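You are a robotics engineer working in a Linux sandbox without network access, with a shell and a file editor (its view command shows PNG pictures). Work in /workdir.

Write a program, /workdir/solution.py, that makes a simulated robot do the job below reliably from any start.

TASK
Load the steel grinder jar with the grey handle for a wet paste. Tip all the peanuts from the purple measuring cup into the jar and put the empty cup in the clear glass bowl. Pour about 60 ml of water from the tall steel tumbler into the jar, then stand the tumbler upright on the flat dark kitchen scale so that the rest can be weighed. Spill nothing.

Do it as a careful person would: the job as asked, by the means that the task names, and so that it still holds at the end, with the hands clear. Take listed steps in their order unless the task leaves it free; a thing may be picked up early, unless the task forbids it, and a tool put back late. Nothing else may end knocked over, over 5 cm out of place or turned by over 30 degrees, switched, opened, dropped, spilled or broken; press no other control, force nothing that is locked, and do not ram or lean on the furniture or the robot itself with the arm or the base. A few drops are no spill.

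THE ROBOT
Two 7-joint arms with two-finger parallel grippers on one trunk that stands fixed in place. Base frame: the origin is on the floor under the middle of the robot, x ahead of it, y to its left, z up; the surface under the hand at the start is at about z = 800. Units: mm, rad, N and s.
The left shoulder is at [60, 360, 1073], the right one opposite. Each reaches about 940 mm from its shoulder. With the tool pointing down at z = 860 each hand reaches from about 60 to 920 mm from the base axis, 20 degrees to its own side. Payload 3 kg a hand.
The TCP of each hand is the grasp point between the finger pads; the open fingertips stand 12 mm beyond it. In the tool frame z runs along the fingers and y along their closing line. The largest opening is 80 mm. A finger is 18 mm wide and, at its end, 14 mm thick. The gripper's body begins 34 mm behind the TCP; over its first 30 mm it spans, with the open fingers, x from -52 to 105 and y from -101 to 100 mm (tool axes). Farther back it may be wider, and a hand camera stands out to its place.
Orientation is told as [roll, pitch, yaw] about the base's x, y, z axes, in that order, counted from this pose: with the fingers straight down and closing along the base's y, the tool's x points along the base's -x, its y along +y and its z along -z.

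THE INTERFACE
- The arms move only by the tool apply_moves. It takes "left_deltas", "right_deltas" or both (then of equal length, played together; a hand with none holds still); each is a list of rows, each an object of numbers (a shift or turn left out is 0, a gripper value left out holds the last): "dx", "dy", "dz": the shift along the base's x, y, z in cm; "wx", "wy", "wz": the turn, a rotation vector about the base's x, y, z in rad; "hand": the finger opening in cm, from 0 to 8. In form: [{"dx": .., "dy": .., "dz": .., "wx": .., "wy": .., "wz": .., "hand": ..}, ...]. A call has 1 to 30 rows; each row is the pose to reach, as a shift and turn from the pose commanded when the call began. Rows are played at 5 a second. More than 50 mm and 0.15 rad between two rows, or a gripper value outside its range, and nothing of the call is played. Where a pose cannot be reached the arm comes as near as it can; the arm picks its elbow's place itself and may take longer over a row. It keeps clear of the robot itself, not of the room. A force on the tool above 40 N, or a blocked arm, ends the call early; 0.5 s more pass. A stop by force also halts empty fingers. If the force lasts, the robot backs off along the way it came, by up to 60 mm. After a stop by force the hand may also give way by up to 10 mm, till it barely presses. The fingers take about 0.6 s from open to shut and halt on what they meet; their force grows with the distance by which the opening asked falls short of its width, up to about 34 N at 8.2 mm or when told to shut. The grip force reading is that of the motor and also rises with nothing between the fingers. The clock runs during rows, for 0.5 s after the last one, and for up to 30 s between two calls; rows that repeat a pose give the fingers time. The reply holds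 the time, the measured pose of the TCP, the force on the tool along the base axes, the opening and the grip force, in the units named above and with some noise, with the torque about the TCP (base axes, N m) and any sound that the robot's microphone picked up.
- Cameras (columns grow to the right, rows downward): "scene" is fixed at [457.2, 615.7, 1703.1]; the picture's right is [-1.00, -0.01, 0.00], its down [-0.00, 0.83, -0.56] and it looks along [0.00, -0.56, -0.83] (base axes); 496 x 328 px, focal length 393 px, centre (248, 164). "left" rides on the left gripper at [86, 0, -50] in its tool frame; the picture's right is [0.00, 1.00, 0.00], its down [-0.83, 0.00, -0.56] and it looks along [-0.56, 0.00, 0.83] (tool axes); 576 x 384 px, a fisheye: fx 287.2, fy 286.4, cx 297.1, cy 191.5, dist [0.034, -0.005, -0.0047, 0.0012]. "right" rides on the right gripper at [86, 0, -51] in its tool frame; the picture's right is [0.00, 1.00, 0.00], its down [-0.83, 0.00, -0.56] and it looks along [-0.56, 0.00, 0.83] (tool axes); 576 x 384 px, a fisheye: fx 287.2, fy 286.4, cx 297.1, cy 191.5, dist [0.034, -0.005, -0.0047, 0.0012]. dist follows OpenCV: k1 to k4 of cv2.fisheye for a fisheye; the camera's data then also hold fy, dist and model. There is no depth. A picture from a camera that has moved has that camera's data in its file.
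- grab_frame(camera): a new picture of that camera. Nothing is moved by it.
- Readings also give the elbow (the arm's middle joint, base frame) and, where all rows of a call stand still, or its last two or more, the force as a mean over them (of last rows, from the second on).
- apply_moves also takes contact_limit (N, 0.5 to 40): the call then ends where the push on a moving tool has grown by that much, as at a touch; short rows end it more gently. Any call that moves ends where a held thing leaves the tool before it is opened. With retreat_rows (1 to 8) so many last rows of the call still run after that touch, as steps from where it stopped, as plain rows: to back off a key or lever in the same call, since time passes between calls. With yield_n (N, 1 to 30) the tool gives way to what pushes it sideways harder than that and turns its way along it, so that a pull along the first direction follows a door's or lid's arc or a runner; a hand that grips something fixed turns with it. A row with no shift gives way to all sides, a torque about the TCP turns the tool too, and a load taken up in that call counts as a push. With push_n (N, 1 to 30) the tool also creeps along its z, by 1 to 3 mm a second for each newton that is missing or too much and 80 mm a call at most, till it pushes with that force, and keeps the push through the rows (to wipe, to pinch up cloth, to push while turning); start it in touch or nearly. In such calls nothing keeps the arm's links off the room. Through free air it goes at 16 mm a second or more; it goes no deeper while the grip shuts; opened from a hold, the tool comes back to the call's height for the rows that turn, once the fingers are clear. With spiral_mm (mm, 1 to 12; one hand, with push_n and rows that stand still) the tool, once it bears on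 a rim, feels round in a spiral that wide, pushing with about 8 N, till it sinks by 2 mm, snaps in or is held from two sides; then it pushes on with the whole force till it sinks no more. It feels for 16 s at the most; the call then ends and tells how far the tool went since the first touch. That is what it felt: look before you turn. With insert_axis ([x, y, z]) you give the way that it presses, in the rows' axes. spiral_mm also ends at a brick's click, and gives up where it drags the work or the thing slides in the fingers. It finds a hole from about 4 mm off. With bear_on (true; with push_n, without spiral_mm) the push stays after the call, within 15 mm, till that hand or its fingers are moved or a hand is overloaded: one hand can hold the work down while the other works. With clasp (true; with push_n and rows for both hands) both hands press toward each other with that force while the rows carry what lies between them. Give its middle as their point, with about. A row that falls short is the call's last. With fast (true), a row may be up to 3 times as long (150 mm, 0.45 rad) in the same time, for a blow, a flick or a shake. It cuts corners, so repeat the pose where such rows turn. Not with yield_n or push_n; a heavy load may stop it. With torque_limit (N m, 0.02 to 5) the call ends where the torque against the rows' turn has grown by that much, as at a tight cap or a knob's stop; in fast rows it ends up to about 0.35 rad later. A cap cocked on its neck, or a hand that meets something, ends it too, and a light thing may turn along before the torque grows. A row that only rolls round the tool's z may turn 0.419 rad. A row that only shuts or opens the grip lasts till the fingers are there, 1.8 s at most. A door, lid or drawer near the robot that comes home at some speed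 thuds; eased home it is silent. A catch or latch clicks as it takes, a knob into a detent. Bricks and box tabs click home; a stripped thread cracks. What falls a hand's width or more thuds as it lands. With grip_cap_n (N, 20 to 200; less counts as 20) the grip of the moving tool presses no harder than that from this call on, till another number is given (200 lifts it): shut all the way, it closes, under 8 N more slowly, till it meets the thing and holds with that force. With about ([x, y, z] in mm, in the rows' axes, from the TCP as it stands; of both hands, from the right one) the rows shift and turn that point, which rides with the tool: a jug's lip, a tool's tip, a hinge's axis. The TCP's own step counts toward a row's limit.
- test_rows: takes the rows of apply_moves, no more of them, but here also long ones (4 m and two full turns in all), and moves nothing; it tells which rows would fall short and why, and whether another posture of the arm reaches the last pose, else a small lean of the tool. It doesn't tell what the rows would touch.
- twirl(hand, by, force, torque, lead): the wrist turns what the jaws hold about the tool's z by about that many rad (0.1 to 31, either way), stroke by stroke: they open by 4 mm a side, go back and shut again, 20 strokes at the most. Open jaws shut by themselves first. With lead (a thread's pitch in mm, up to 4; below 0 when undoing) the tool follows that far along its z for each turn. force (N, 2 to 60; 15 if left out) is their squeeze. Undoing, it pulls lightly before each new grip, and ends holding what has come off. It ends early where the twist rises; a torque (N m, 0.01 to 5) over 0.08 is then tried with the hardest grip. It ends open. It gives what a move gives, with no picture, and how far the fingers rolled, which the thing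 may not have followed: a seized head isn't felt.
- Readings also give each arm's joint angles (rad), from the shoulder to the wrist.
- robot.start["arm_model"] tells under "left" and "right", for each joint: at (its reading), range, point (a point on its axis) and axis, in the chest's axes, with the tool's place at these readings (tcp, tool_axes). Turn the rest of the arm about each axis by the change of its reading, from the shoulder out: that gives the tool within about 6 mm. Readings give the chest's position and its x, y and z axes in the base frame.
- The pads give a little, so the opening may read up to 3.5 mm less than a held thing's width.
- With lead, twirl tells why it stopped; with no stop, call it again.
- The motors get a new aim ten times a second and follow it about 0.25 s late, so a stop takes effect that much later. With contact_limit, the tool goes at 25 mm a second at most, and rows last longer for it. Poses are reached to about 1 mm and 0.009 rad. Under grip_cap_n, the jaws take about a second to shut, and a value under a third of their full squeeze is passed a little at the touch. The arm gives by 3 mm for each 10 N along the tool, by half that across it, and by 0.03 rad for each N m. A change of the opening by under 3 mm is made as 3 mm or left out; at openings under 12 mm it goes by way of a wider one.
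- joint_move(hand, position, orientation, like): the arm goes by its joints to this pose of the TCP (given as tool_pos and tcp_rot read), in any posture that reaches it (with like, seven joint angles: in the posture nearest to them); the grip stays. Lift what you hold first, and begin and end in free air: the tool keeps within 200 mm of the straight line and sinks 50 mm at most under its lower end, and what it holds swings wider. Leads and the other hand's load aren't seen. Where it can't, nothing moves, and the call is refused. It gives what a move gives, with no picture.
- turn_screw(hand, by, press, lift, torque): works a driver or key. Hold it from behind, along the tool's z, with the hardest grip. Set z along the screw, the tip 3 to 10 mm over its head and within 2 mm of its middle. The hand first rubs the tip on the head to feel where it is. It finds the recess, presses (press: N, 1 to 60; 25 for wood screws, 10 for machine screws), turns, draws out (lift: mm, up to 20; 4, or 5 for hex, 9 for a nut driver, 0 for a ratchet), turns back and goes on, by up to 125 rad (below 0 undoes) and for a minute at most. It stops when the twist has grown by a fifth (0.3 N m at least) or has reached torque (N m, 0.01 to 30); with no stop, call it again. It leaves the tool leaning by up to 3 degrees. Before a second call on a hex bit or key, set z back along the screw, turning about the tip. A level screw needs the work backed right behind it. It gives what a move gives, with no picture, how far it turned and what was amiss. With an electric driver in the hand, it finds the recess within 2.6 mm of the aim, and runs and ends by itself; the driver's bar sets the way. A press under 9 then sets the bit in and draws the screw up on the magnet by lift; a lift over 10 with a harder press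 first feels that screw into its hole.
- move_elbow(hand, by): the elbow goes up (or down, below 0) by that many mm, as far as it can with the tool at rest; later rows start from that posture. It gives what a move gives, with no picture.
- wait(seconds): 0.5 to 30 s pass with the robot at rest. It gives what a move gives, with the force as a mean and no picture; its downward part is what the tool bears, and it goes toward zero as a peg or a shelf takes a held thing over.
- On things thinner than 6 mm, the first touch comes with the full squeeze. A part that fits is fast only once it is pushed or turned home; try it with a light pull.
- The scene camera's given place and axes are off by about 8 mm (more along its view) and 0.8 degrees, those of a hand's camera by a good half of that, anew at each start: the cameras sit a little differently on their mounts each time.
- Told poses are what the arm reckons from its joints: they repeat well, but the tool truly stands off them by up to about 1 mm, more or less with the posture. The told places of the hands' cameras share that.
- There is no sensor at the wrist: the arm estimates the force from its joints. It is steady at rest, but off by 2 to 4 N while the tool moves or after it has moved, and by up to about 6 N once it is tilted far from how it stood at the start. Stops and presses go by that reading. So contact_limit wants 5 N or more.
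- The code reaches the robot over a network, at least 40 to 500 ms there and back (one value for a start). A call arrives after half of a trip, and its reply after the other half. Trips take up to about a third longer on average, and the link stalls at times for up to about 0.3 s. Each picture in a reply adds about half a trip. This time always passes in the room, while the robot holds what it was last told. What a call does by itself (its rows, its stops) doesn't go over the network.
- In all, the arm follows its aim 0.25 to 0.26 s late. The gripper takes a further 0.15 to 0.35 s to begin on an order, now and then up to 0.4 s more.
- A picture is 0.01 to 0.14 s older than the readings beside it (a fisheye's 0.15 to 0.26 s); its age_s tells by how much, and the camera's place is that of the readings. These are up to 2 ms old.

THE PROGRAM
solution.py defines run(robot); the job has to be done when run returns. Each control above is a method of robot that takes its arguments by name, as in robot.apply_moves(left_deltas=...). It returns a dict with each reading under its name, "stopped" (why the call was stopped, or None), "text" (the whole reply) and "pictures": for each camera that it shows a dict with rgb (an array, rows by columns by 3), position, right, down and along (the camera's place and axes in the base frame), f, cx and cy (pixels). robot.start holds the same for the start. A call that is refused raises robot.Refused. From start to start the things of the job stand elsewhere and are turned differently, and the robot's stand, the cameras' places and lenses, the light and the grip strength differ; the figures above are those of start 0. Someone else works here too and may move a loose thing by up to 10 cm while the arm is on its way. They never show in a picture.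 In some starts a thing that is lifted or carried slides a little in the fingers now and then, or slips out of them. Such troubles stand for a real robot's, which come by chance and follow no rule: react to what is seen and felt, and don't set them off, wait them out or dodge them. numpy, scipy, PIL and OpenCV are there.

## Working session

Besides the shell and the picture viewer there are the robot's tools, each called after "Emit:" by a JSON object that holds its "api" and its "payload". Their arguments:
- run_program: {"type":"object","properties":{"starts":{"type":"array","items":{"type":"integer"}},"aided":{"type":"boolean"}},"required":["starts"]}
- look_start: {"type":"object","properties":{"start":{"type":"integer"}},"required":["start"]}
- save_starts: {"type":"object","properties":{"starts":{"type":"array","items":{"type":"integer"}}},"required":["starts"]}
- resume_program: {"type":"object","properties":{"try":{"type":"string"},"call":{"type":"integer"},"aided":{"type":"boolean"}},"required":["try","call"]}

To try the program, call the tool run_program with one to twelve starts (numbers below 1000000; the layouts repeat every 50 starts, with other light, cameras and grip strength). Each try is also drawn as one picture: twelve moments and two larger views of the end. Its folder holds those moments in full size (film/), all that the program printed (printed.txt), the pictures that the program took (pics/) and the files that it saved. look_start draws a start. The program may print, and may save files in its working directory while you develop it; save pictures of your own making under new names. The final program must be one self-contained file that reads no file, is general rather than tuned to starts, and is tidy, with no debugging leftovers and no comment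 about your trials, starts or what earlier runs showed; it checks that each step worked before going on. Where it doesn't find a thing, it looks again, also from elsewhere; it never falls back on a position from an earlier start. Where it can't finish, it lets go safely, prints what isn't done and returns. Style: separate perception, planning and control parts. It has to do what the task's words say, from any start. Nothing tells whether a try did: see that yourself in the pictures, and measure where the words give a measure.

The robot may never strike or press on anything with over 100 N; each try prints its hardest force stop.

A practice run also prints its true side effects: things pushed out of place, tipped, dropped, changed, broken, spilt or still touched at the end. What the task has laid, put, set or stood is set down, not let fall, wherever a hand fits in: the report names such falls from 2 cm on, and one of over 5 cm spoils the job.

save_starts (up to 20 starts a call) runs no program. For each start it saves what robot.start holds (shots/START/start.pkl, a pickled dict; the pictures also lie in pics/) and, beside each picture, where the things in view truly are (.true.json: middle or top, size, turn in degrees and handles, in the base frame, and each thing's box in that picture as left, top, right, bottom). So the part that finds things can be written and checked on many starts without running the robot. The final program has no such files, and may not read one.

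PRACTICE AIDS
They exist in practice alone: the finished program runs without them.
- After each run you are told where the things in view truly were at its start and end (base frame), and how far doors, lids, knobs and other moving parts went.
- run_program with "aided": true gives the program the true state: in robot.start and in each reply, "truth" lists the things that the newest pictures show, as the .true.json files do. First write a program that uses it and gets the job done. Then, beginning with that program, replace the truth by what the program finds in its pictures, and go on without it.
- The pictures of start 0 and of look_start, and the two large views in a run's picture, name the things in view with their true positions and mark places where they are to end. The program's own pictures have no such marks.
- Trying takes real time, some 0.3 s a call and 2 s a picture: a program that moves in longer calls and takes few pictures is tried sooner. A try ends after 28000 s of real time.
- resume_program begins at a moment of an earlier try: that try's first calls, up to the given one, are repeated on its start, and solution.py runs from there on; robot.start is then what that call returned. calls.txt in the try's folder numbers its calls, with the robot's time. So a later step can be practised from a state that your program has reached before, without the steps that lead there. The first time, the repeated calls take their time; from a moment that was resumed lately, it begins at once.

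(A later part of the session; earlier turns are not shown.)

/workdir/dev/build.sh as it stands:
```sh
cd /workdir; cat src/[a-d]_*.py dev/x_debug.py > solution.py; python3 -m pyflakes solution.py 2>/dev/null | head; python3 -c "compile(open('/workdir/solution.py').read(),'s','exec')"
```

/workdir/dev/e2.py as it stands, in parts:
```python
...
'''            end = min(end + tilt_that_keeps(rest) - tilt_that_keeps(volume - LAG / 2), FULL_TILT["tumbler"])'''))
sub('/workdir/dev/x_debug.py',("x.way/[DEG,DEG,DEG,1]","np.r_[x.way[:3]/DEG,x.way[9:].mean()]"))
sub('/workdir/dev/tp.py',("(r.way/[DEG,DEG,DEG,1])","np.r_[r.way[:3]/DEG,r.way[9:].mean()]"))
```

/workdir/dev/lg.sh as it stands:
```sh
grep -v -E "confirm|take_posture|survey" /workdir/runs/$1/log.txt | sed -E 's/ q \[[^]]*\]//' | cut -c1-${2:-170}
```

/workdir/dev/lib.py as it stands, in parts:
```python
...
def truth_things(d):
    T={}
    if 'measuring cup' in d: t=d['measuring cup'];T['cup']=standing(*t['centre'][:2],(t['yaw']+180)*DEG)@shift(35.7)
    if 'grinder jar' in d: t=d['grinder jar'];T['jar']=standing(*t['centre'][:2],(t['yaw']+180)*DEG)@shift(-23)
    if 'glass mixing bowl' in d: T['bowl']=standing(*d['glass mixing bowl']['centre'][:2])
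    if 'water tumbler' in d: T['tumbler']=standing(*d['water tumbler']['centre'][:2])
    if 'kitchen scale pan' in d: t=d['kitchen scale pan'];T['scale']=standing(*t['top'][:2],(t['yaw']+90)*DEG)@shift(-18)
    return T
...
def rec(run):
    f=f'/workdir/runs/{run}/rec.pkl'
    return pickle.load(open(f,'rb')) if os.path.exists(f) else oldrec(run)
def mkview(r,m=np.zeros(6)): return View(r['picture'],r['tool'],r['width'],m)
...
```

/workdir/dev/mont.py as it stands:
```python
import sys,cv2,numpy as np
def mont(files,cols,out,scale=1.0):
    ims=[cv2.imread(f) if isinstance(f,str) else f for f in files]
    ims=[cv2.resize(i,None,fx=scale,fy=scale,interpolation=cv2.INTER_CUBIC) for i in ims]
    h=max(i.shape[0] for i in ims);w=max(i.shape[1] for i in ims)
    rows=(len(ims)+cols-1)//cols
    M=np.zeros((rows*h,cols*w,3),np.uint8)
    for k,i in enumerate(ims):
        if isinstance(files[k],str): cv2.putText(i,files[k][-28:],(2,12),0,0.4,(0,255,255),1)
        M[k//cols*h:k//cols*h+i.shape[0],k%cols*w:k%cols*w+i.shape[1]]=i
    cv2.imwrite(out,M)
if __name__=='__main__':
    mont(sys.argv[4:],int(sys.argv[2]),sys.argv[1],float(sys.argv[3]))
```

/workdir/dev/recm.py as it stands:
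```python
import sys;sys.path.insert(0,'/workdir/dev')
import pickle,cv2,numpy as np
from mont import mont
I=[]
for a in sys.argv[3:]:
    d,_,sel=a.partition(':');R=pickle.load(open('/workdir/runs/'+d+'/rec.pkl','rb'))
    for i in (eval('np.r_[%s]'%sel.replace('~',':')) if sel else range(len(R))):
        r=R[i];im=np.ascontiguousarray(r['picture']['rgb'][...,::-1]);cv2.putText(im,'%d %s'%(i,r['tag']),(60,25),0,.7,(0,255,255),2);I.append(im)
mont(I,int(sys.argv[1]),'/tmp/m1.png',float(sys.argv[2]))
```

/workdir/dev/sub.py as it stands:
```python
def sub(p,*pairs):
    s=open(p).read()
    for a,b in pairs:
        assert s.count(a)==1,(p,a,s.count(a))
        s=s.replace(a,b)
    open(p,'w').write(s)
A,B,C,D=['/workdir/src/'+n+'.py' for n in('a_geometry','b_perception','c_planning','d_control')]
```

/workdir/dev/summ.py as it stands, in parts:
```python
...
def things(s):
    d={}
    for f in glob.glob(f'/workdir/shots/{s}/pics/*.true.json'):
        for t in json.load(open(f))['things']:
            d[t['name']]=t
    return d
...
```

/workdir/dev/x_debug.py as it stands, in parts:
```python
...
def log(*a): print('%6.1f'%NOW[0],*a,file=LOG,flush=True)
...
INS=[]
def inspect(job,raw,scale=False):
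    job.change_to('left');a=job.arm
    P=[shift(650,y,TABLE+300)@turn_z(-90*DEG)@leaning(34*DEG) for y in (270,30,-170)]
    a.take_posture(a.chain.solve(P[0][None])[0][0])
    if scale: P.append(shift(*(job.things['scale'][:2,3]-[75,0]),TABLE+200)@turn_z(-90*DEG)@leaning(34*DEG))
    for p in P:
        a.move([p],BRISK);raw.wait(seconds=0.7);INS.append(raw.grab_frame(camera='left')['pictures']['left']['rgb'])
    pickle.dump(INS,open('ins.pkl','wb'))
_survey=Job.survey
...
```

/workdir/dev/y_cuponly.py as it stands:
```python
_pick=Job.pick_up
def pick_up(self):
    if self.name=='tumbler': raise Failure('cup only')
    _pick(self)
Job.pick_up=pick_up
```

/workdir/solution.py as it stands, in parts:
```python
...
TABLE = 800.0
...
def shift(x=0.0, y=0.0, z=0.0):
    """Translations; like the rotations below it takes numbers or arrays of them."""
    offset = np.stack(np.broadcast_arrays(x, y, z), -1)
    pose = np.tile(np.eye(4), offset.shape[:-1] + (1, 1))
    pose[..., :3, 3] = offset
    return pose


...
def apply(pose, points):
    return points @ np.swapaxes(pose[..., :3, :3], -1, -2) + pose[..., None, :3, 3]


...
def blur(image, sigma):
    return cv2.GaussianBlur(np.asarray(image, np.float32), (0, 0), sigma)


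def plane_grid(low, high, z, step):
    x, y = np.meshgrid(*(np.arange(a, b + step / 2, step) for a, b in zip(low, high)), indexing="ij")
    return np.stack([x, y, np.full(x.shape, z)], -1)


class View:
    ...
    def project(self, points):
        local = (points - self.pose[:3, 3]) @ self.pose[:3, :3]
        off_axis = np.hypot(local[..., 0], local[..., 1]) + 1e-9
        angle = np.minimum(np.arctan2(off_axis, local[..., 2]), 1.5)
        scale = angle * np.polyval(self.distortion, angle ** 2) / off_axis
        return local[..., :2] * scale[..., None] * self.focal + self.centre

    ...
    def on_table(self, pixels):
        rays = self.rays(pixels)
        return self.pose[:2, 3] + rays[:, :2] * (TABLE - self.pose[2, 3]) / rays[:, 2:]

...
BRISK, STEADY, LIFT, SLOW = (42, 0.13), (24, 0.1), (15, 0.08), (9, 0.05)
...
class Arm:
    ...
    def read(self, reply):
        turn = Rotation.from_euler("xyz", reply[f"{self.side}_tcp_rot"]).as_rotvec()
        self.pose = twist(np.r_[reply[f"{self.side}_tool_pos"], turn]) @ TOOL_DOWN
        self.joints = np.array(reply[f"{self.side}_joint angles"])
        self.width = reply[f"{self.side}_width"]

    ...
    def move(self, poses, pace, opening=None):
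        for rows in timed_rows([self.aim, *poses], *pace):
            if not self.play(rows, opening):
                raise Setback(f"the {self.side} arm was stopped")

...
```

Emit:
{"api": "run_program", "payload": {"starts": [0,5,7,9,16,17], "aided": true}}

```text
start 0: the program ran to its end; ended at 207 s after 89 calls; force stops 0; side effects: none; picture: runs/020_start0/film.png
truly, at the start (base frame, mm): measuring cup middle [368.0, -65.0, 817.0], turned -12.0 degrees; grinder jar middle [699.0, 158.0, 856.0], turned 90.0 degrees; glass mixing bowl middle [373.0, -328.0, 844.0], turned 163.0 degrees; water tumbler middle [550.0, -82.0, 848.0], turned 16.0 degrees; kitchen scale pan top [428.0, 300.0, 818.0], turned -90.0 degrees; lid latch middle [699.0, 85.0, 904.0], slid to 0.0 (shut 0.0, open 9.0); coconut slice middle [679.0, -139.0, 811.0], turned -102.0 degrees; tablespoon middle [671.0, -195.0, 809.0], turned -101.0 degrees; coconut slice middle [690.0, -139.0, 808.0], turned -101.0 degrees; coconut slice middle [674.0, -128.0, 806.0], turned -101.0 degrees; jar spindle middle [699.0, 181.0, 831.0], turned to -0.0 degrees (shut 0.0, open 360.0); grinder jar lid middle [645.0, 335.0, 823.0], turned -90.0 degrees
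truly, at the end (base frame, mm): measuring cup middle [358.0, -321.0, 824.0], turned -174.0 degrees; grinder jar middle [699.0, 158.0, 856.0], turned 90.0 degrees; glass mixing bowl middle [373.0, -328.0, 844.0], turned 163.0 degrees; water tumbler middle [550.0, -82.0, 848.0], turned 16.0 degrees; kitchen scale pan top [428.0, 300.0, 818.0], turned -90.0 degrees
truly, parts that move: lid latch slides from 0 (shut) to 9 (open) mm: 0 at the start, 0 to 0 on the way, 0 at the end; jar spindle turns from 0 (shut) to 360 (open) degrees: -0 at the start, -0.1 to -0 on the way, -0.1 at the end; kitchen scale tare button slides from 0 (shut) to 2 (open) mm: -0 at the start, -0 to -0 on the way, -0 at the end; pulse button slides from 0 (shut) to 4 (open) mm: -0 at the start, -0 to -0 on the way, -0 at the end; speed dial turns from 0 (shut) to 135 (open) degrees: 0 at the start, 0 to 0 on the way, 0 at the end
Stopping: cup only.
Not done: pouring the water into the jar; standing the tumbler on the scale.

start 5: the program ran to its end; ended at 250 s after 105 calls; force stops 0; side effects: none; picture: runs/020_start5/film.png
truly, at the start (base frame, mm): measuring cup middle [513.0, -121.0, 817.0], turned -93.0 degrees; grinder jar middle [819.0, 192.0, 856.0], turned 22.0 degrees; glass mixing bowl middle [406.0, -327.0, 844.0], turned -97.0 degrees; water tumbler middle [438.0, 93.0, 848.0], turned -125.0 degrees; kitchen scale pan top [478.0, 350.0, 818.0], turned -90.0 degrees; tablespoon middle [721.0, -145.0, 809.0], turned -101.0 degrees; lid latch middle [751.0, 165.0, 904.0], slid to 0.0 (shut 0.0, open 9.0); coconut slice middle [729.0, -89.0, 811.0], turned -102.0 degrees; coconut slice middle [740.0, -90.0, 808.0], turned -101.0 degrees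; coconut slice middle [724.0, -78.0, 806.0], turned -101.0 degrees
truly, at the end (base frame, mm): measuring cup middle [394.0, -313.0, 826.0], turned 95.0 degrees; grinder jar middle [819.0, 192.0, 856.0], turned 22.0 degrees; glass mixing bowl middle [406.0, -327.0, 844.0], turned -97.0 degrees; water tumbler middle [438.0, 93.0, 848.0], turned -125.0 degrees; kitchen scale pan top [478.0, 350.0, 818.0], turned -90.0 degrees
truly, parts that move: lid latch slides from 0 (shut) to 9 (open) mm: 0 at the start, 0 to 0 on the way, 0 at the end; jar spindle turns from 0 (shut) to 360 (open) degrees: -0 at the start, -0 to -0 on the way, -0 at the end; kitchen scale tare button slides from 0 (shut) to 2 (open) mm: -0 at the start, -0 to -0 on the way, -0 at the end; pulse button slides from 0 (shut) to 4 (open) mm: -0 at the start, -0 to -0 on the way, -0 at the end; speed dial turns from 0 (shut) to 135 (open) degrees: 0 at the start, 0 to 0 on the way, 0 at the end
Trying anew: there are still peanuts in the cup.
Stopping: cup only.
Not done: pouring the water into the jar; standing the tumbler on the scale.

start 7: the program ran to its end; ended at 279 s after 108 calls; force stops 0; side effects: none; picture: runs/020_start7/film.png
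truly, at the start (base frame, mm): measuring cup middle [394.0, -13.0, 817.0], turned 114.0 degrees; grinder jar middle [671.0, -26.0, 856.0], turned -70.0 degrees; glass mixing bowl middle [340.0, -234.0, 844.0], turned 175.0 degrees; water tumbler middle [597.0, 164.0, 848.0], turned -166.0 degrees; kitchen scale pan top [428.0, 250.0, 818.0], turned -90.0 degrees; lid latch middle [646.0, 43.0, 904.0], slid to 0.0 (shut 0.0, open 9.0)
truly, at the end (base frame, mm): measuring cup middle [356.0, -230.0, 824.0], turned 44.0 degrees; grinder jar middle [671.0, -26.0, 856.0], turned -70.0 degrees; glass mixing bowl middle [340.0, -234.0, 844.0], turned 175.0 degrees; water tumbler middle [597.0, 164.0, 848.0], turned -166.0 degrees; kitchen scale pan top [428.0, 250.0, 818.0], turned -90.0 degrees
truly, parts that move: lid latch slides from 0 (shut) to 9 (open) mm: 0 at the start, 0 to 0 on the way, 0 at the end; jar spindle turns from 0 (shut) to 360 (open) degrees: -0 at the start, -0.1 to -0 on the way, -0.1 at the end; kitchen scale tare button slides from 0 (shut) to 2 (open) mm: -0 at the start, -0 to -0 on the way, -0 at the end; pulse button slides from 0 (shut) to 4 (open) mm: -0 at the start, -0 to -0 on the way, -0 at the end; drive coupler turns from 0 (shut) to 360 (open) degrees: -0 at the start, -0 to -0 on the way, -0 at the end; speed dial turns from 0 (shut) to 135 (open) degrees: 0 at the start, 0 to 0 on the way, 0 at the end
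Trying anew: there are still peanuts in the cup.
Stopping: cup only.
Not done: pouring the water into the jar; standing the tumbler on the scale.

start 9: the program ran to its end; ended at 240 s after 91 calls; force stops 0; side effects: none; picture: runs/020_start9/film.png
truly, at the start (base frame, mm): measuring cup middle [470.0, -84.0, 817.0], turned -139.0 degrees; grinder jar middle [832.0, 102.0, 856.0], turned 179.0 degrees; glass mixing bowl middle [414.0, -380.0, 844.0], turned 159.0 degrees; water tumbler middle [611.0, -35.0, 848.0], turned -38.0 degrees; kitchen scale pan top [478.0, 300.0, 818.0], turned -90.0 degrees; kitchen scale middle [460.0, 300.0, 809.0], turned -90.0 degrees; kitchen scale tare button middle [374.0, 245.0, 819.0], slid to -0.0 (shut 0.0, open 2.0); tablespoon middle [721.0, -195.0, 809.0], turned -101.0 degrees
truly, at the end (base frame, mm): measuring cup middle [405.0, -370.0, 823.0], turned 106.0 degrees; grinder jar middle [832.0, 102.0, 856.0], turned 179.0 degrees; glass mixing bowl middle [413.0, -382.0, 844.0], turned 158.0 degrees; water tumbler middle [611.0, -35.0, 848.0], turned -38.0 degrees; kitchen scale pan top [478.0, 300.0, 818.0], turned -90.0 degrees
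truly, parts that move: kitchen scale tare button slides from 0 (shut) to 2 (open) mm: -0 at the start, -0 to -0 on the way, -0 at the end; jar spindle turns from 0 (shut) to 360 (open) degrees: -0 at the start, -0 to -0 on the way, -0 at the end; lid latch slides from 0 (shut) to 9 (open) mm: 0 at the start, 0 to 0 on the way, 0 at the end; pulse button slides from 0 (shut) to 4 (open) mm: -0 at the start, -0 to -0 on the way, -0 at the end; speed dial turns from 0 (shut) to 135 (open) degrees: 0 at the start, 0 to 0 on the way, 0 at the end
Stopping: cup only.
Not done: pouring the water into the jar; standing the tumbler on the scale.

start 16: the program ran to its end; ended at 216 s after 90 calls; force stops 0; side effects: none; picture: runs/020_start16/film.png
truly, at the start (base frame, mm): measuring cup middle [524.0, -84.0, 817.0], turned 167.0 degrees; grinder jar middle [730.0, 92.0, 856.0], turned -176.0 degrees; glass mixing bowl middle [359.0, -389.0, 844.0], turned -6.0 degrees; water tumbler middle [466.0, 128.0, 848.0], turned -176.0 degrees; kitchen scale pan top [428.0, 300.0, 818.0], turned -90.0 degrees; kitchen scale middle [410.0, 300.0, 809.0], turned -90.0 degrees
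truly, at the end (base frame, mm): measuring cup middle [349.0, -375.0, 825.0], turned 94.0 degrees; grinder jar middle [730.0, 92.0, 856.0], turned -176.0 degrees; glass mixing bowl middle [359.0, -389.0, 844.0], turned -7.0 degrees; water tumbler middle [466.0, 128.0, 848.0], turned -176.0 degrees; kitchen scale pan top [428.0, 300.0, 818.0], turned -90.0 degrees
truly, parts that move: lid latch slides from 0 (shut) to 9 (open) mm: 0 at the start, 0 to 0 on the way, 0 at the end; jar spindle turns from 0 (shut) to 360 (open) degrees: -0 at the start, -0.1 to -0 on the way, -0.1 at the end; kitchen scale tare button slides from 0 (shut) to 2 (open) mm: -0 at the start, -0 to -0 on the way, -0 at the end; pulse button slides from 0 (shut) to 4 (open) mm: -0 at the start, -0 to -0 on the way, -0 at the end; drive coupler turns from 0 (shut) to 360 (open) degrees: -0 at the start, -0 to -0 on the way, -0 at the end; speed dial turns from 0 (shut) to 135 (open) degrees: 0 at the start, 0 to 0 on the way, 0 at the end
Stopping: cup only.
Not done: pouring the water into the jar; standing the tumbler on the scale.

start 17: the program ran to its end; ended at 243 s after 104 calls; force stops 0; side effects: none; picture: runs/020_start17/film.png
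truly, at the start (base frame, mm): measuring cup middle [447.0, 2.0, 817.0], turned -131.0 degrees; grinder jar middle [633.0, 11.0, 856.0], turned 177.0 degrees; glass mixing bowl middle [341.0, -402.0, 844.0], turned -32.0 degrees; water tumbler middle [430.0, 136.0, 848.0], turned 49.0 degrees; kitchen scale pan top [378.0, 300.0, 818.0], turned -90.0 degrees; lid latch middle [706.0, 7.0, 904.0], slid to 0.0 (shut 0.0, open 9.0); tablespoon middle [621.0, -195.0, 809.0], turned -101.0 degrees; coconut slice middle [629.0, -139.0, 811.0], turned -102.0 degrees; coconut slice middle [640.0, -139.0, 808.0], turned -101.0 degrees; coconut slice middle [624.0, -128.0, 806.0], turned -101.0 degrees; kitchen scale middle [360.0, 300.0, 809.0], turned -90.0 degrees; jar spindle middle [610.0, 12.0, 831.0], turned to -0.0 degrees (shut 0.0, open 360.0); grinder jar lid middle [595.0, 335.0, 823.0], turned -90.0 degrees
truly, at the end (base frame, mm): measuring cup middle [344.0, -384.0, 825.0], turned 114.0 degrees; grinder jar middle [633.0, 11.0, 856.0], turned 177.0 degrees; glass mixing bowl middle [341.0, -402.0, 844.0], turned -32.0 degrees; water tumbler middle [430.0, 136.0, 848.0], turned 49.0 degrees; kitchen scale pan top [378.0, 300.0, 818.0], turned -90.0 degrees; kitchen scale tare button middle [274.0, 245.0, 819.0], slid to -0.0 (shut 0.0, open 2.0); kitchen scale middle [360.0, 300.0, 809.0], turned -90.0 degrees; grinder jar lid middle [595.0, 335.0, 823.0], turned -90.0 degrees; steel bowl middle [565.0, 500.0, 828.0], turned -90.0 degrees
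truly, parts that move: lid latch slides from 0 (shut) to 9 (open) mm: 0 at the start, 0 to 0 on the way, 0 at the end; jar spindle turns from 0 (shut) to 360 (open) degrees: -0 at the start, -0 to -0 on the way, -0 at the end; pulse button slides from 0 (shut) to 4 (open) mm: -0 at the start, -0 to -0 on the way, -0 at the end; speed dial turns from 0 (shut) to 135 (open) degrees: 0 at the start, 0 to 0 on the way, 0 at the end; kitchen scale tare button slides from 0 (shut) to 2 (open) mm: -0 at the start, -0 to -0 on the way, -0 at the end
Trying anew: the left arm was stopped.
The cup has slipped out of the fingers.
Stopping: cup only.
Not done: pouring the water into the jar; standing the tumbler on the scale.
```

```bash
cd /workdir && python3 dev/sp.py 020; grep -h -E "peanuts_show|PIC.*pour_peanuts" runs/020_start{5,7}/log.txt | cut -c1-120; sh dev/lg.sh 020_start17 260 | grep -B3 -A8 "stopped" | head -40
```

```text
020_start0 ['105. 0. 0. 0.'] [] [(0, 124, 292, 132), (2, 362, 14, 48), (1, 422, 276, 52), (0, 290, 237, 54), (0, 516, 307, 32)]
020_start16 ['105. 0. 100. 0.36'] [] [(1, 569, 376, 65), (0, 409, 4, 57), (1, 104, 252, 87), (0, 431, 89, 73), (1, 436, 324, 63)]
/workdir/runs/020_start17 incomplete
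020_start5 ['105. 0. 100. 1.43', '105. 0. 100. 1.43'] [] [(2, 178, 48, 136), (0, 475, 229, 96), (2, 113, 256, 114), (2, 426, 277, 57), (2, 110, 225, 94)]
020_start7 [' 255. 0. -100. 0.', ' 255. 0. -100. 0.'] [] [(1, 569, 375, 94), (0, 126, 16, 178), (0, 569, 376, 68), (1, 569, 7, 56), (2, 139, 376, 51)]
020_start9 ['105. 0. 100. 0.'] [] [(1, 569, 376, 83), (0, 92, 19, 72), (0, 172, 280, 57), (1, 536, 334, 75), (2, 349, 330, 67)]
 131.0 PIC 9 ['check_before_flow', 'pour_peanuts'] ([852.0, 154.0, 942.0], -78.0, 47)
 155.3 PIC 10 ['pour_peanuts'] ([776.0, 200.0, 933.0], -180.0, 4)
 155.3 peanuts_show [] True (372) 
 171.3 PIC 12 ['check_before_flow', 'pour_peanuts'] ([853.0, 157.0, 942.0], -76.0, 49)
 195.7 PIC 13 ['pour_peanuts'] ([777.0, 196.0, 934.0], -175.0, 1)
 195.7 peanuts_show [] False (0) 
 145.7 PIC 9 ['check_before_flow', 'pour_peanuts'] ([690.0, 0.0, 943.0], 83.0, 47)
 171.5 PIC 10 ['pour_peanuts'] ([614.0, -45.0, 933.0], -180.0, 3)
 171.5 peanuts_show [] True (261) 
 190.1 PIC 12 ['check_before_flow', 'pour_peanuts'] ([690.0, 1.0, 942.0], 83.0, 47)
 218.4 PIC 13 ['pour_peanuts'] ([616.0, -45.0, 936.0], -180.0, 2)
 218.4 peanuts_show [] False (0) 
  89.9   pick_up<pick_up l [470.6, 29.7, 875.2] w 79.9 F [0.6, 1.5, -2.4] 
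  92.7   feel<pick_up<pick_up l [470.8, 30.2, 833.1] w 79.9 F [0.6, 0.3, -2.1] 
  94.6   set_opening<pick_up<pick_up l [470.8, 30.2, 833.2] w 56.8 F [0.7, 0.3, -1.9] 
  96.6   pick_up<pick_up l [469.9, 30.2, 916.9] w 36.4 F [0.4, 2.5, -3.0] stopped in row 8 (left hand): the held thing left the tool; the commanded pose is now the measured one
  98.3   recover l [470.0, 30.2, 973.5] w 0.0 F [0.6, 1.5, -2.0] 
 100.1   set_opening<recover l [470.1, 30.1, 973.1] w 79.9 F [0.7, 0.9, -2.2] 
 102.3   seek<recover l [431.3, -15.6, 1082.9] w 79.9 F [1.9, 1.5, -3.0] 
 103.6 PIC 8 ['seek', 'recover'] ([440.0, 20.0, 817.0], -141.0, 0)
 105.9   seek<recover l [470.4, 30.2, 973.1] w 79.9 F [0.0, 0.3, -2.3] 
 105.9 locate ['cup'] <465.9 43.2 800.0 yaw 39.8 tilt 0.0> ((cup, locate, 0.80)) 
 105.9 best_pick ['cup'] (Pick left 6.3 <465.9 43.2 800.0 yaw 39.8 tilt 0.0> Grip L-0 lean36 [ 0.9   0.06 -0.08  2.31 -0.82  0.92 -1.06], False) () 
 141.8 PIC 9 ['take_stock', 'pick_up', 'pick_up'] ([440.0, 20.0, 817.0], -141.0, 0)
```

View /tmp/m1.png

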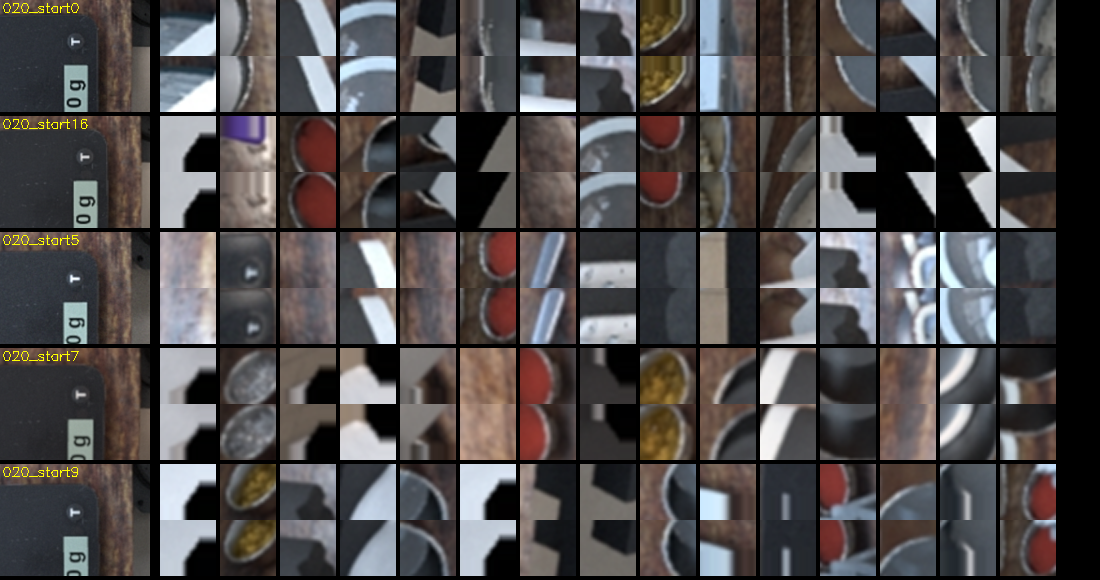

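```bash
cd /workdir && tail -4 runs/020_start17/log.txt | cut -c1-250; python3 dev/recm.py 2 1.0 020_start5:10,13 020_start7:10,13 020_start0:10 020_start16:10
```

```text
 237.2   inspect<finish l [650.0, -169.9, 1100.4] w 79.6 F [-1.4, 0.1, 0.3] q [0.47 0.62 0.26 1.27 0.4  0.93 2.04] 
 242.9   inspect<finish l [283.5, 294.4, 1000.9] w 79.6 F [-2.0, -1.3, 0.4] q [-0.94 -1.32  0.72  3.03  1.09  1.86  0.73]  left hand out of reach, approached as far as the arm can: row 17 (row 17: the arm would meet the robot's body; short by 8.0 mm 
 242.9 inspect failed the left arm fell short of its aim
 242.9 real 368.0208683013916
```

View /tmp/m1.png

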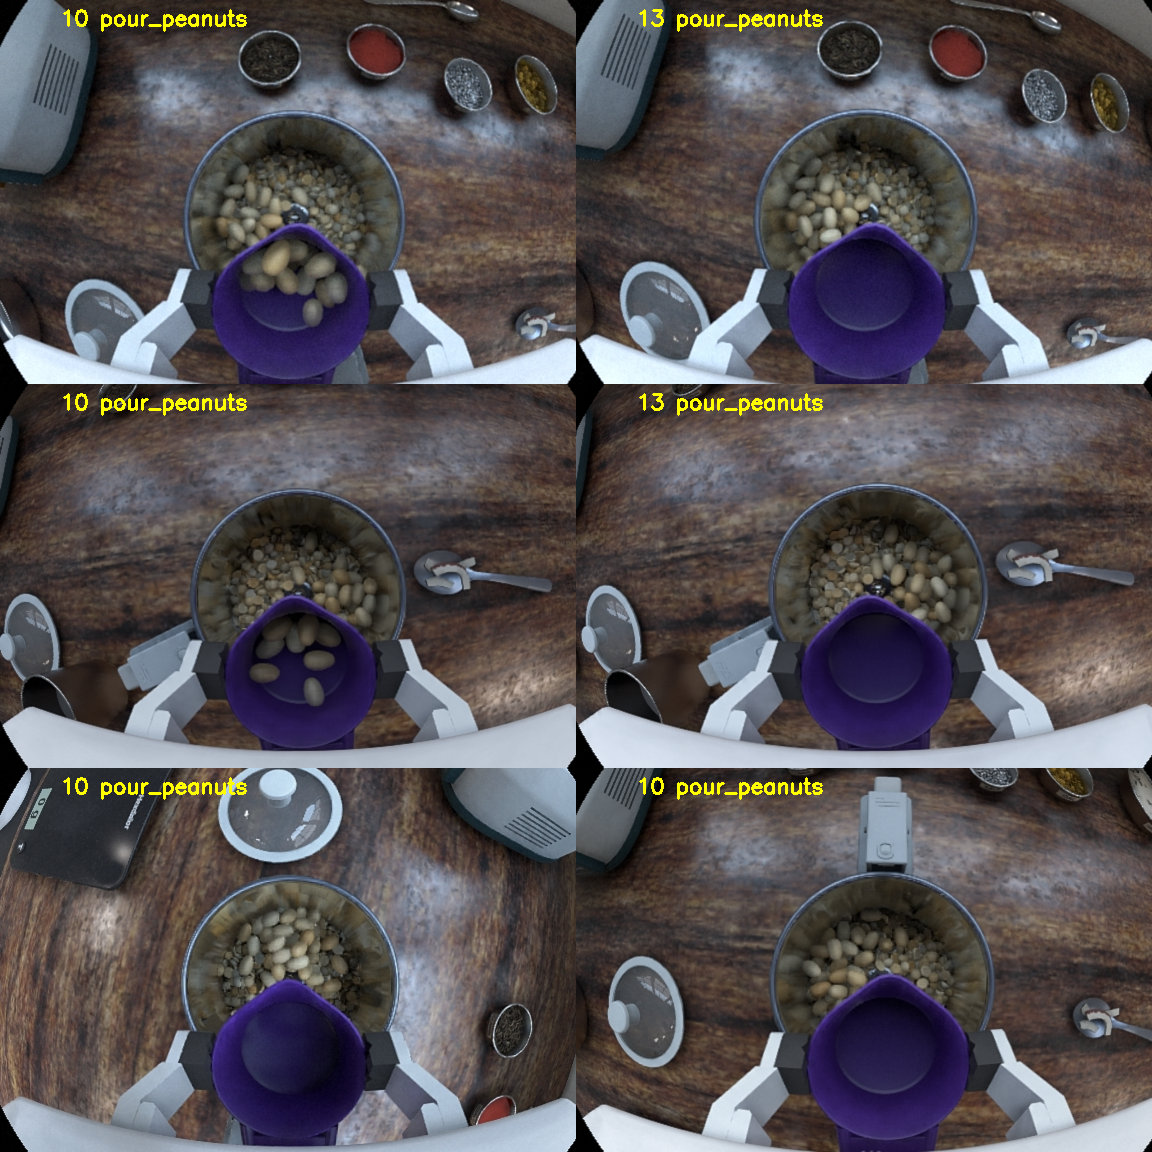

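```bash
cd /workdir/dev && cat > e3.py <<'EOF'
from sub import *
sub('/workdir/dev/x_debug.py',
('''        a.move([p],BRISK);raw.wait(seconds=0.7);INS.append(raw.grab_frame(camera='left')['pictures']['left']['rgb'])
    pickle.dump(INS,open('ins.pkl','wb'))''',
'''        a.move([p],BRISK);a.read(raw.wait(seconds=0.7));INS.append(dict(picture=raw.grab_frame(camera='left')['pictures']['left'],tool=a.pose,width=a.width,mount=a.mount))
        pickle.dump(INS,open('ins.pkl','wb'))'''),
("shift(*(job.things['scale'][:2,3]-[75,0]),TABLE+200)","shift(*np.maximum(job.things['scale'][:2,3]-[75,0],[330,0]),TABLE+200)"))
EOF
python3 e3.py; cat > sp.py <<'EOF'
"before/after difference on the table's plane: crops of every new speck, and the scale's display"
from lib import *
import re
rows=[]
for d in sorted(sum((glob.glob(f'/workdir/runs/{a}*') for a in sys.argv[1:]),[])):
    try: R=pickle.load(open(d+'/ins.pkl','rb'))
    except Exception as e: print(d,e);continue
    if len(R)<6: print(d,'incomplete');continue
    V=[mkview(r,r['mount']) for r in R];I=[np.asarray(r['picture']['rgb'],np.uint8)[...,::-1].copy() for r in R]
    crops=[]
    for k in range(3):
        va,vb=V[k],V[k+3]
        px=np.stack(np.meshgrid(np.arange(576.),np.arange(384.)),-1)
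        P=np.c_[vb.on_table(px.reshape(-1,2)),np.full(576*384,TABLE)].reshape(384,576,3)
        mp=va.project(P).astype(np.float32)
        A=cv2.remap(I[k],mp,None,cv2.INTER_CUBIC)
        a,b=[blur(x.mean(-1),0.9) for x in (A,I[k+3])]
        ok=ndimage.minimum_filter((vb.clear>.9)&(cv2.remap(va.clear,mp,None,1)>.9),13)
        # brighter than anything near it before
        df=np.log(b+20)-np.log(ndimage.maximum_filter(a,3)+20);d0=np.log(b+20)-np.log(a+20)
        df-=cv2.resize(ndimage.median_filter(d0[::2,::2],11),(576,384));df*=ok
        lab,n=ndimage.label(ndimage.binary_dilation(df>.07,iterations=2))
        for j,sl in enumerate(ndimage.find_objects(lab)):
            m=lab[sl]==j+1;size=(df[sl]*m>.07).sum();pk=(df[sl]*m).max()
            if max(m.shape)>30 or size<3 or pk<.12: continue
            y,x=[(s.start+s.stop)//2 for s in sl]
            around=np.abs(d0[max(y-12,0):y+12,max(x-12,0):x+12]);busy=np.percentile(around-np.median(around),85)
            if busy>.12: continue
            cr=lambda im:cv2.resize(cv2.getRectSubPix(im,(28,28),(x,y)),(56,56),interpolation=cv2.INTER_CUBIC)
            crops.append((pk*min(size,20),np.vstack([cr(A),cr(I[k+3])]),(k,*P[y,x,:2].astype(int).tolist())))
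    crops.sort(key=lambda c:-c[0])
    row=np.zeros((116,580,3),np.uint8)
    if len(I)>6:
        T=truth_things(rec(d.split('/')[-1])[-1]['truth']).get('scale',rec(d.split('/')[-1])[-1]['things']['scale'])
        G=apply(T,plane_grid((-110,-70),(-54,5),18,.5))[::-1,::-1]
        row[:112,:150]=cv2.remap(I[6],V[6].project(G).astype(np.float32),None,cv2.INTER_CUBIC)[:112,:150]
    for i,c in enumerate(crops[:7]): row[:112,155+i*60:211+i*60]=c[1]
    cv2.putText(row,d.split('/')[-1],(2,12),0,.45,(0,255,255),1)
    rows.append(row);L=open(d+'/log.txt').read()
    print(d.split('/')[-1],[re.sub(r'\s+',' ',x) for x in re.findall(r"route \['.*Route \S+ \[([^\]]*)\]",L)],re.findall(r'measure_water.*?>, ([\d.]+)',L),[c[2] for c in crops[:3]])
if len(rows)%2: rows.append(rows[0]*0)
cv2.imwrite('/tmp/m1.png',np.vstack([np.hstack(rows[i:i+2]) for i in range(0,len(rows),2)]))
EOF
cd ..; sh dev/build.sh && cat dev/y_cuponly.py >> solution.py
```

```text
(no output)
```

Emit:
{"api": "run_program", "payload": {"starts": [50,55,57,59,66,67,64,69], "aided": true}}

```text
start 50: the program ran to its end; ended at 224 s after 89 calls; force stops 0; side effects: none; picture: runs/021_start50/film.png
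truly, at the start (base frame, mm): measuring cup middle [368.0, -65.0, 817.0], turned -12.0 degrees; grinder jar middle [699.0, 158.0, 856.0], turned 90.0 degrees; glass mixing bowl middle [373.0, -328.0, 844.0], turned 163.0 degrees; water tumbler middle [550.0, -82.0, 848.0], turned 16.0 degrees; kitchen scale pan top [428.0, 300.0, 818.0], turned -90.0 degrees; lid latch middle [699.0, 85.0, 904.0], slid to 0.0 (shut 0.0, open 9.0); grinder jar lid middle [645.0, 335.0, 823.0], turned -90.0 degrees; jar spindle middle [699.0, 181.0, 831.0], turned to -0.0 degrees (shut 0.0, open 360.0); pulse button middle [790.0, 431.0, 874.0], slid to -0.0 (shut 0.0, open 4.0)
truly, at the end (base frame, mm): measuring cup middle [357.0, -323.0, 825.0], turned -167.0 degrees; grinder jar middle [699.0, 158.0, 856.0], turned 90.0 degrees; glass mixing bowl middle [373.0, -328.0, 844.0], turned 163.0 degrees; water tumbler middle [550.0, -82.0, 848.0], turned 16.0 degrees; kitchen scale pan top [428.0, 300.0, 818.0], turned -90.0 degrees
truly, parts that move: lid latch slides from 0 (shut) to 9 (open) mm: 0 at the start, 0 to 0 on the way, 0 at the end; jar spindle turns from 0 (shut) to 360 (open) degrees: -0 at the start, -0.1 to -0 on the way, -0.1 at the end; pulse button slides from 0 (shut) to 4 (open) mm: -0 at the start, -0 to -0 on the way, -0 at the end; kitchen scale tare button slides from 0 (shut) to 2 (open) mm: -0 at the start, -0 to -0 on the way, -0 at the end; drive coupler turns from 0 (shut) to 360 (open) degrees: -0 at the start, -0 to -0 on the way, -0 at the end; speed dial turns from 0 (shut) to 135 (open) degrees: 0 at the start, 0 to 0 on the way, 0 at the end
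Stopping: cup only.
Not done: pouring the water into the jar; standing the tumbler on the scale.

start 55: the program ran to its end; ended at 210 s after 90 calls; force stops 0; side effects: none; picture: runs/021_start55/film.png
truly, at the start (base frame, mm): measuring cup middle [513.0, -121.0, 817.0], turned -93.0 degrees; grinder jar middle [819.0, 192.0, 856.0], turned 22.0 degrees; glass mixing bowl middle [406.0, -327.0, 844.0], turned -97.0 degrees; water tumbler middle [438.0, 93.0, 848.0], turned -125.0 degrees; kitchen scale pan top [478.0, 350.0, 818.0], turned -90.0 degrees; kitchen scale tare button middle [374.0, 295.0, 819.0], slid to -0.0 (shut 0.0, open 2.0); kitchen scale middle [460.0, 350.0, 809.0], turned -90.0 degrees; tablespoon middle [721.0, -145.0, 809.0], turned -101.0 degrees; coconut slice middle [729.0, -89.0, 811.0], turned -102.0 degrees; coconut slice middle [724.0, -78.0, 806.0], turned -101.0 degrees; lid latch middle [751.0, 165.0, 904.0], slid to 0.0 (shut 0.0, open 9.0); coconut slice middle [740.0, -90.0, 808.0], turned -101.0 degrees
truly, at the end (base frame, mm): measuring cup middle [403.0, -312.0, 824.0], turned 128.0 degrees; grinder jar middle [819.0, 192.0, 856.0], turned 22.0 degrees; glass mixing bowl middle [406.0, -327.0, 844.0], turned -97.0 degrees; water tumbler middle [438.0, 93.0, 848.0], turned -125.0 degrees; kitchen scale pan top [478.0, 350.0, 818.0], turned -90.0 degrees
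truly, parts that move: kitchen scale tare button slides from 0 (shut) to 2 (open) mm: -0 at the start, -0 to -0 on the way, -0 at the end; lid latch slides from 0 (shut) to 9 (open) mm: 0 at the start, 0 to 0 on the way, 0 at the end; jar spindle turns from 0 (shut) to 360 (open) degrees: -0 at the start, -0 to -0 on the way, -0 at the end; pulse button slides from 0 (shut) to 4 (open) mm: -0 at the start, -0 to -0 on the way, -0 at the end; speed dial turns from 0 (shut) to 135 (open) degrees: 0 at the start, 0 to 0 on the way, 0 at the end
Stopping: cup only.
Not done: pouring the water into the jar; standing the tumbler on the scale.

start 57: the program ran to its end; ended at 232 s after 92 calls; force stops 0; side effects: none; picture: runs/021_start57/film.png
truly, at the start (base frame, mm): measuring cup middle [394.0, -13.0, 817.0], turned 114.0 degrees; grinder jar middle [671.0, -26.0, 856.0], turned -70.0 degrees; glass mixing bowl middle [340.0, -234.0, 844.0], turned 175.0 degrees; water tumbler middle [597.0, 164.0, 848.0], turned -166.0 degrees; kitchen scale pan top [428.0, 250.0, 818.0], turned -90.0 degrees; lid latch middle [646.0, 43.0, 904.0], slid to 0.0 (shut 0.0, open 9.0); grinder jar lid middle [645.0, 285.0, 823.0], turned -90.0 degrees; tablespoon middle [671.0, -245.0, 809.0], turned -101.0 degrees; coconut slice middle [679.0, -189.0, 811.0], turned -102.0 degrees; coconut slice middle [674.0, -178.0, 806.0], turned -101.0 degrees; coconut slice middle [690.0, -190.0, 808.0], turned -101.0 degrees; kitchen scale middle [410.0, 250.0, 809.0], turned -90.0 degrees; pulse button middle [790.0, 381.0, 874.0], slid to -0.0 (shut 0.0, open 4.0)
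truly, at the end (base frame, mm): measuring cup middle [358.0, -229.0, 826.0], turned 51.0 degrees; grinder jar middle [671.0, -26.0, 856.0], turned -70.0 degrees; glass mixing bowl middle [340.0, -234.0, 844.0], turned 175.0 degrees; water tumbler middle [597.0, 164.0, 848.0], turned -166.0 degrees; kitchen scale pan top [428.0, 250.0, 818.0], turned -90.0 degrees
truly, parts that move: lid latch slides from 0 (shut) to 9 (open) mm: 0 at the start, 0 to 0 on the way, 0 at the end; pulse button slides from 0 (shut) to 4 (open) mm: -0 at the start, -0 to -0 on the way, -0 at the end; jar spindle turns from 0 (shut) to 360 (open) degrees: -0 at the start, -0 to -0 on the way, -0 at the end; kitchen scale tare button slides from 0 (shut) to 2 (open) mm: -0 at the start, -0 to -0 on the way, -0 at the end; drive coupler turns from 0 (shut) to 360 (open) degrees: -0 at the start, -0 to -0 on the way, -0 at the end; speed dial turns from 0 (shut) to 135 (open) degrees: 0 at the start, 0 to 0 on the way, 0 at the end
Stopping: cup only.
Not done: pouring the water into the jar; standing the tumbler on the scale.

start 59: the program ran to its end; ended at 232 s after 90 calls; force stops 0; side effects: none; picture: runs/021_start59/film.png
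truly, at the start (base frame, mm): measuring cup middle [470.0, -84.0, 817.0], turned -139.0 degrees; grinder jar middle [832.0, 102.0, 856.0], turned 179.0 degrees; glass mixing bowl middle [414.0, -380.0, 844.0], turned 159.0 degrees; water tumbler middle [611.0, -35.0, 848.0], turned -38.0 degrees; kitchen scale pan top [478.0, 300.0, 818.0], turned -90.0 degrees; kitchen scale middle [460.0, 300.0, 809.0], turned -90.0 degrees; grinder jar lid middle [695.0, 335.0, 823.0], turned -90.0 degrees; kitchen scale tare button middle [374.0, 245.0, 819.0], slid to -0.0 (shut 0.0, open 2.0); steel bowl middle [665.0, 500.0, 828.0], turned -90.0 degrees
truly, at the end (base frame, mm): measuring cup middle [405.0, -368.0, 825.0], turned 101.0 degrees; grinder jar middle [832.0, 102.0, 856.0], turned 179.0 degrees; glass mixing bowl middle [414.0, -380.0, 844.0], turned 159.0 degrees; water tumbler middle [611.0, -35.0, 848.0], turned -38.0 degrees; kitchen scale pan top [478.0, 300.0, 818.0], turned -90.0 degrees
truly, parts that move: kitchen scale tare button slides from 0 (shut) to 2 (open) mm: -0 at the start, -0 to -0 on the way, -0 at the end; jar spindle turns from 0 (shut) to 360 (open) degrees: -0 at the start, -0 to -0 on the way, -0 at the end; lid latch slides from 0 (shut) to 9 (open) mm: 0 at the start, 0 to 0 on the way, 0 at the end; pulse button slides from 0 (shut) to 4 (open) mm: -0 at the start, -0 to -0 on the way, -0 at the end; speed dial turns from 0 (shut) to 135 (open) degrees: 0 at the start, 0 to 0 on the way, 0 at the end; drive coupler turns from 0 (shut) to 360 (open) degrees: -0 at the start, -0 to -0 on the way, -0 at the end
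Stopping: cup only.
Not done: pouring the water into the jar; standing the tumbler on the scale.

start 66: the program ran to its end; ended at 244 s after 90 calls; force stops 0; side effects: none; picture: runs/021_start66/film.png
truly, at the start (base frame, mm): measuring cup middle [524.0, -84.0, 817.0], turned 167.0 degrees; grinder jar middle [730.0, 92.0, 856.0], turned -176.0 degrees; glass mixing bowl middle [359.0, -389.0, 844.0], turned -6.0 degrees; water tumbler middle [466.0, 128.0, 848.0], turned -176.0 degrees; kitchen scale pan top [428.0, 300.0, 818.0], turned -90.0 degrees; tablespoon middle [671.0, -195.0, 809.0], turned -101.0 degrees; coconut slice middle [679.0, -139.0, 811.0], turned -102.0 degrees; coconut slice middle [674.0, -128.0, 806.0], turned -101.0 degrees; coconut slice middle [690.0, -140.0, 808.0], turned -101.0 degrees
truly, at the end (base frame, mm): measuring cup middle [352.0, -377.0, 823.0], turned 99.0 degrees; grinder jar middle [730.0, 92.0, 856.0], turned -176.0 degrees; glass mixing bowl middle [359.0, -390.0, 844.0], turned -7.0 degrees; water tumbler middle [466.0, 128.0, 848.0], turned -176.0 degrees; kitchen scale pan top [428.0, 300.0, 818.0], turned -90.0 degrees
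truly, parts that move: lid latch slides from 0 (shut) to 9 (open) mm: 0 at the start, 0 to 0 on the way, 0 at the end; jar spindle turns from 0 (shut) to 360 (open) degrees: -0 at the start, -0 to -0 on the way, -0 at the end; kitchen scale tare button slides from 0 (shut) to 2 (open) mm: -0 at the start, -0 to -0 on the way, -0 at the end; drive coupler turns from 0 (shut) to 360 (open) degrees: -0 at the start, -0 to -0 on the way, -0 at the end; speed dial turns from 0 (shut) to 135 (open) degrees: 0 at the start, 0 to 0 on the way, 0 at the end; pulse button slides from 0 (shut) to 4 (open) mm: -0 at the start, -0 to -0 on the way, -0 at the end
Stopping: cup only.
Not done: pouring the water into the jar; standing the tumbler on the scale.

start 67: the program ran to its end; ended at 198 s after 90 calls; force stops 0; side effects: none; picture: runs/021_start67/film.png
truly, at the start (base frame, mm): measuring cup middle [447.0, 2.0, 817.0], turned -131.0 degrees; grinder jar middle [633.0, 11.0, 856.0], turned 177.0 degrees; glass mixing bowl middle [341.0, -402.0, 844.0], turned -32.0 degrees; water tumbler middle [430.0, 136.0, 848.0], turned 49.0 degrees; kitchen scale pan top [378.0, 300.0, 818.0], turned -90.0 degrees; grinder jar lid middle [595.0, 335.0, 823.0], turned -90.0 degrees; lid latch middle [706.0, 7.0, 904.0], slid to 0.0 (shut 0.0, open 9.0); kitchen scale middle [360.0, 300.0, 809.0], turned -90.0 degrees; jar spindle middle [610.0, 12.0, 831.0], turned to -0.0 degrees (shut 0.0, open 360.0); pulse button middle [740.0, 431.0, 874.0], slid to -0.0 (shut 0.0, open 4.0); kitchen scale tare button middle [274.0, 245.0, 819.0], slid to -0.0 (shut 0.0, open 2.0)
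truly, at the end (base frame, mm): measuring cup middle [342.0, -386.0, 824.0], turned 112.0 degrees; grinder jar middle [633.0, 11.0, 856.0], turned 177.0 degrees; glass mixing bowl middle [341.0, -402.0, 844.0], turned -32.0 degrees; water tumbler middle [430.0, 136.0, 848.0], turned 49.0 degrees; kitchen scale pan top [378.0, 300.0, 818.0], turned -90.0 degrees
truly, parts that move: lid latch slides from 0 (shut) to 9 (open) mm: 0 at the start, 0 to 0 on the way, 0 at the end; jar spindle turns from 0 (shut) to 360 (open) degrees: -0 at the start, -0.1 to -0 on the way, -0.1 at the end; pulse button slides from 0 (shut) to 4 (open) mm: -0 at the start, -0 to -0 on the way, -0 at the end; kitchen scale tare button slides from 0 (shut) to 2 (open) mm: -0 at the start, -0 to -0 on the way, -0 at the end; drive coupler turns from 0 (shut) to 360 (open) degrees: -0 at the start, -0 to -0 on the way, -0 at the end; speed dial turns from 0 (shut) to 135 (open) degrees: 0 at the start, 0 to 0 on the way, 0 at the end
Stopping: cup only.
Not done: pouring the water into the jar; standing the tumbler on the scale.

start 64: the program ran to its end; ended at 232 s after 93 calls; force stops 0; side effects: none; picture: runs/021_start64/film.png
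truly, at the start (base frame, mm): measuring cup middle [364.0, -33.0, 817.0], turned 109.0 degrees; grinder jar middle [684.0, 62.0, 856.0], turned -9.0 degrees; glass mixing bowl middle [349.0, -300.0, 844.0], turned 10.0 degrees; water tumbler middle [368.0, 137.0, 848.0], turned 145.0 degrees; kitchen scale pan top [428.0, 300.0, 818.0], turned -90.0 degrees; lid latch middle [612.0, 74.0, 904.0], slid to 0.0 (shut 0.0, open 9.0); grinder jar lid middle [645.0, 335.0, 823.0], turned -90.0 degrees; pulse button middle [790.0, 431.0, 874.0], slid to -0.0 (shut 0.0, open 4.0); coconut slice middle [679.0, -139.0, 811.0], turned -102.0 degrees; tablespoon middle [671.0, -195.0, 809.0], turned -101.0 degrees; drive coupler middle [890.0, 470.0, 954.0], turned to -0.0 degrees (shut 0.0, open 360.0); coconut slice middle [674.0, -128.0, 806.0], turned -101.0 degrees; steel bowl middle [615.0, 500.0, 828.0], turned -90.0 degrees; coconut slice middle [690.0, -140.0, 808.0], turned -101.0 degrees; speed dial middle [785.0, 485.0, 868.0], turned to 0.0 degrees (shut 0.0, open 135.0)
truly, at the end (base frame, mm): measuring cup middle [367.0, -297.0, 826.0], turned 44.0 degrees; grinder jar middle [684.0, 62.0, 856.0], turned -9.0 degrees; glass mixing bowl middle [349.0, -300.0, 844.0], turned 10.0 degrees; water tumbler middle [368.0, 137.0, 848.0], turned 145.0 degrees; kitchen scale pan top [428.0, 300.0, 818.0], turned -90.0 degrees
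truly, parts that move: lid latch slides from 0 (shut) to 9 (open) mm: 0 at the start, 0 to 0 on the way, 0 at the end; pulse button slides from 0 (shut) to 4 (open) mm: -0 at the start, -0 to -0 on the way, -0 at the end; drive coupler turns from 0 (shut) to 360 (open) degrees: -0 at the start, -0 to -0 on the way, -0 at the end; speed dial turns from 0 (shut) to 135 (open) degrees: 0 at the start, 0 to 0 on the way, 0 at the end; jar spindle turns from 0 (shut) to 360 (open) degrees: -0 at the start, -0.1 to -0 on the way, -0.1 at the end; kitchen scale tare button slides from 0 (shut) to 2 (open) mm: -0 at the start, -0 to -0 on the way, -0 at the end
Stopping: cup only.
Not done: pouring the water into the jar; standing the tumbler on the scale.

start 69: the program ran to its end; ended at 251 s after 94 calls; force stops 0; side effects: none; picture: runs/021_start69/film.png
truly, at the start (base frame, mm): measuring cup middle [495.0, 31.0, 817.0], turned -50.0 degrees; grinder jar middle [733.0, 219.0, 856.0], turned -21.0 degrees; glass mixing bowl middle [369.0, -297.0, 844.0], turned -117.0 degrees; water tumbler middle [546.0, 184.0, 848.0], turned -142.0 degrees; kitchen scale pan top [428.0, 350.0, 818.0], turned -90.0 degrees; lid latch middle [665.0, 246.0, 904.0], slid to 0.0 (shut 0.0, open 9.0); coconut slice middle [679.0, -89.0, 811.0], turned -102.0 degrees; coconut slice middle [690.0, -90.0, 808.0], turned -101.0 degrees; coconut slice middle [674.0, -78.0, 806.0], turned -101.0 degrees; tablespoon middle [671.0, -145.0, 809.0], turned -101.0 degrees; grinder jar lid middle [645.0, 385.0, 823.0], turned -90.0 degrees; pulse button middle [790.0, 481.0, 874.0], slid to -0.0 (shut 0.0, open 4.0); kitchen scale middle [410.0, 350.0, 809.0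], turned -90.0 degrees; steel bowl middle [615.0, 550.0, 828.0], turned -90.0 degrees; speed dial middle [785.0, 535.0, 868.0], turned to 0.0 degrees (shut 0.0, open 135.0); drive coupler middle [890.0, 520.0, 954.0], turned to -0.0 degrees (shut 0.0, open 360.0)
truly, at the end (base frame, mm): measuring cup middle [358.0, -288.0, 823.0], turned 125.0 degrees; grinder jar middle [733.0, 219.0, 856.0], turned -21.0 degrees; glass mixing bowl middle [369.0, -297.0, 844.0], turned -117.0 degrees; water tumbler middle [546.0, 184.0, 848.0], turned -142.0 degrees; kitchen scale pan top [428.0, 350.0, 818.0], turned -90.0 degrees
truly, parts that move: lid latch slides from 0 (shut) to 9 (open) mm: 0 at the start, 0 to 0 on the way, 0 at the end; pulse button slides from 0 (shut) to 4 (open) mm: -0 at the start, -0 to -0 on the way, -0 at the end; speed dial turns from 0 (shut) to 135 (open) degrees: 0 at the start, 0 to 0 on the way, 0 at the end; drive coupler turns from 0 (shut) to 360 (open) degrees: -0 at the start, -0 to -0 on the way, -0 at the end; jar spindle turns from 0 (shut) to 360 (open) degrees: -0 at the start, -0.1 to -0 on the way, -0.1 at the end; kitchen scale tare button slides from 0 (shut) to 2 (open) mm: -0 at the start, -0 to -0 on the way, -0 at the end
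Trying anew: the cup has slid.
Stopping: cup only.
Not done: pouring the water into the jar; standing the tumbler on the scale.
```

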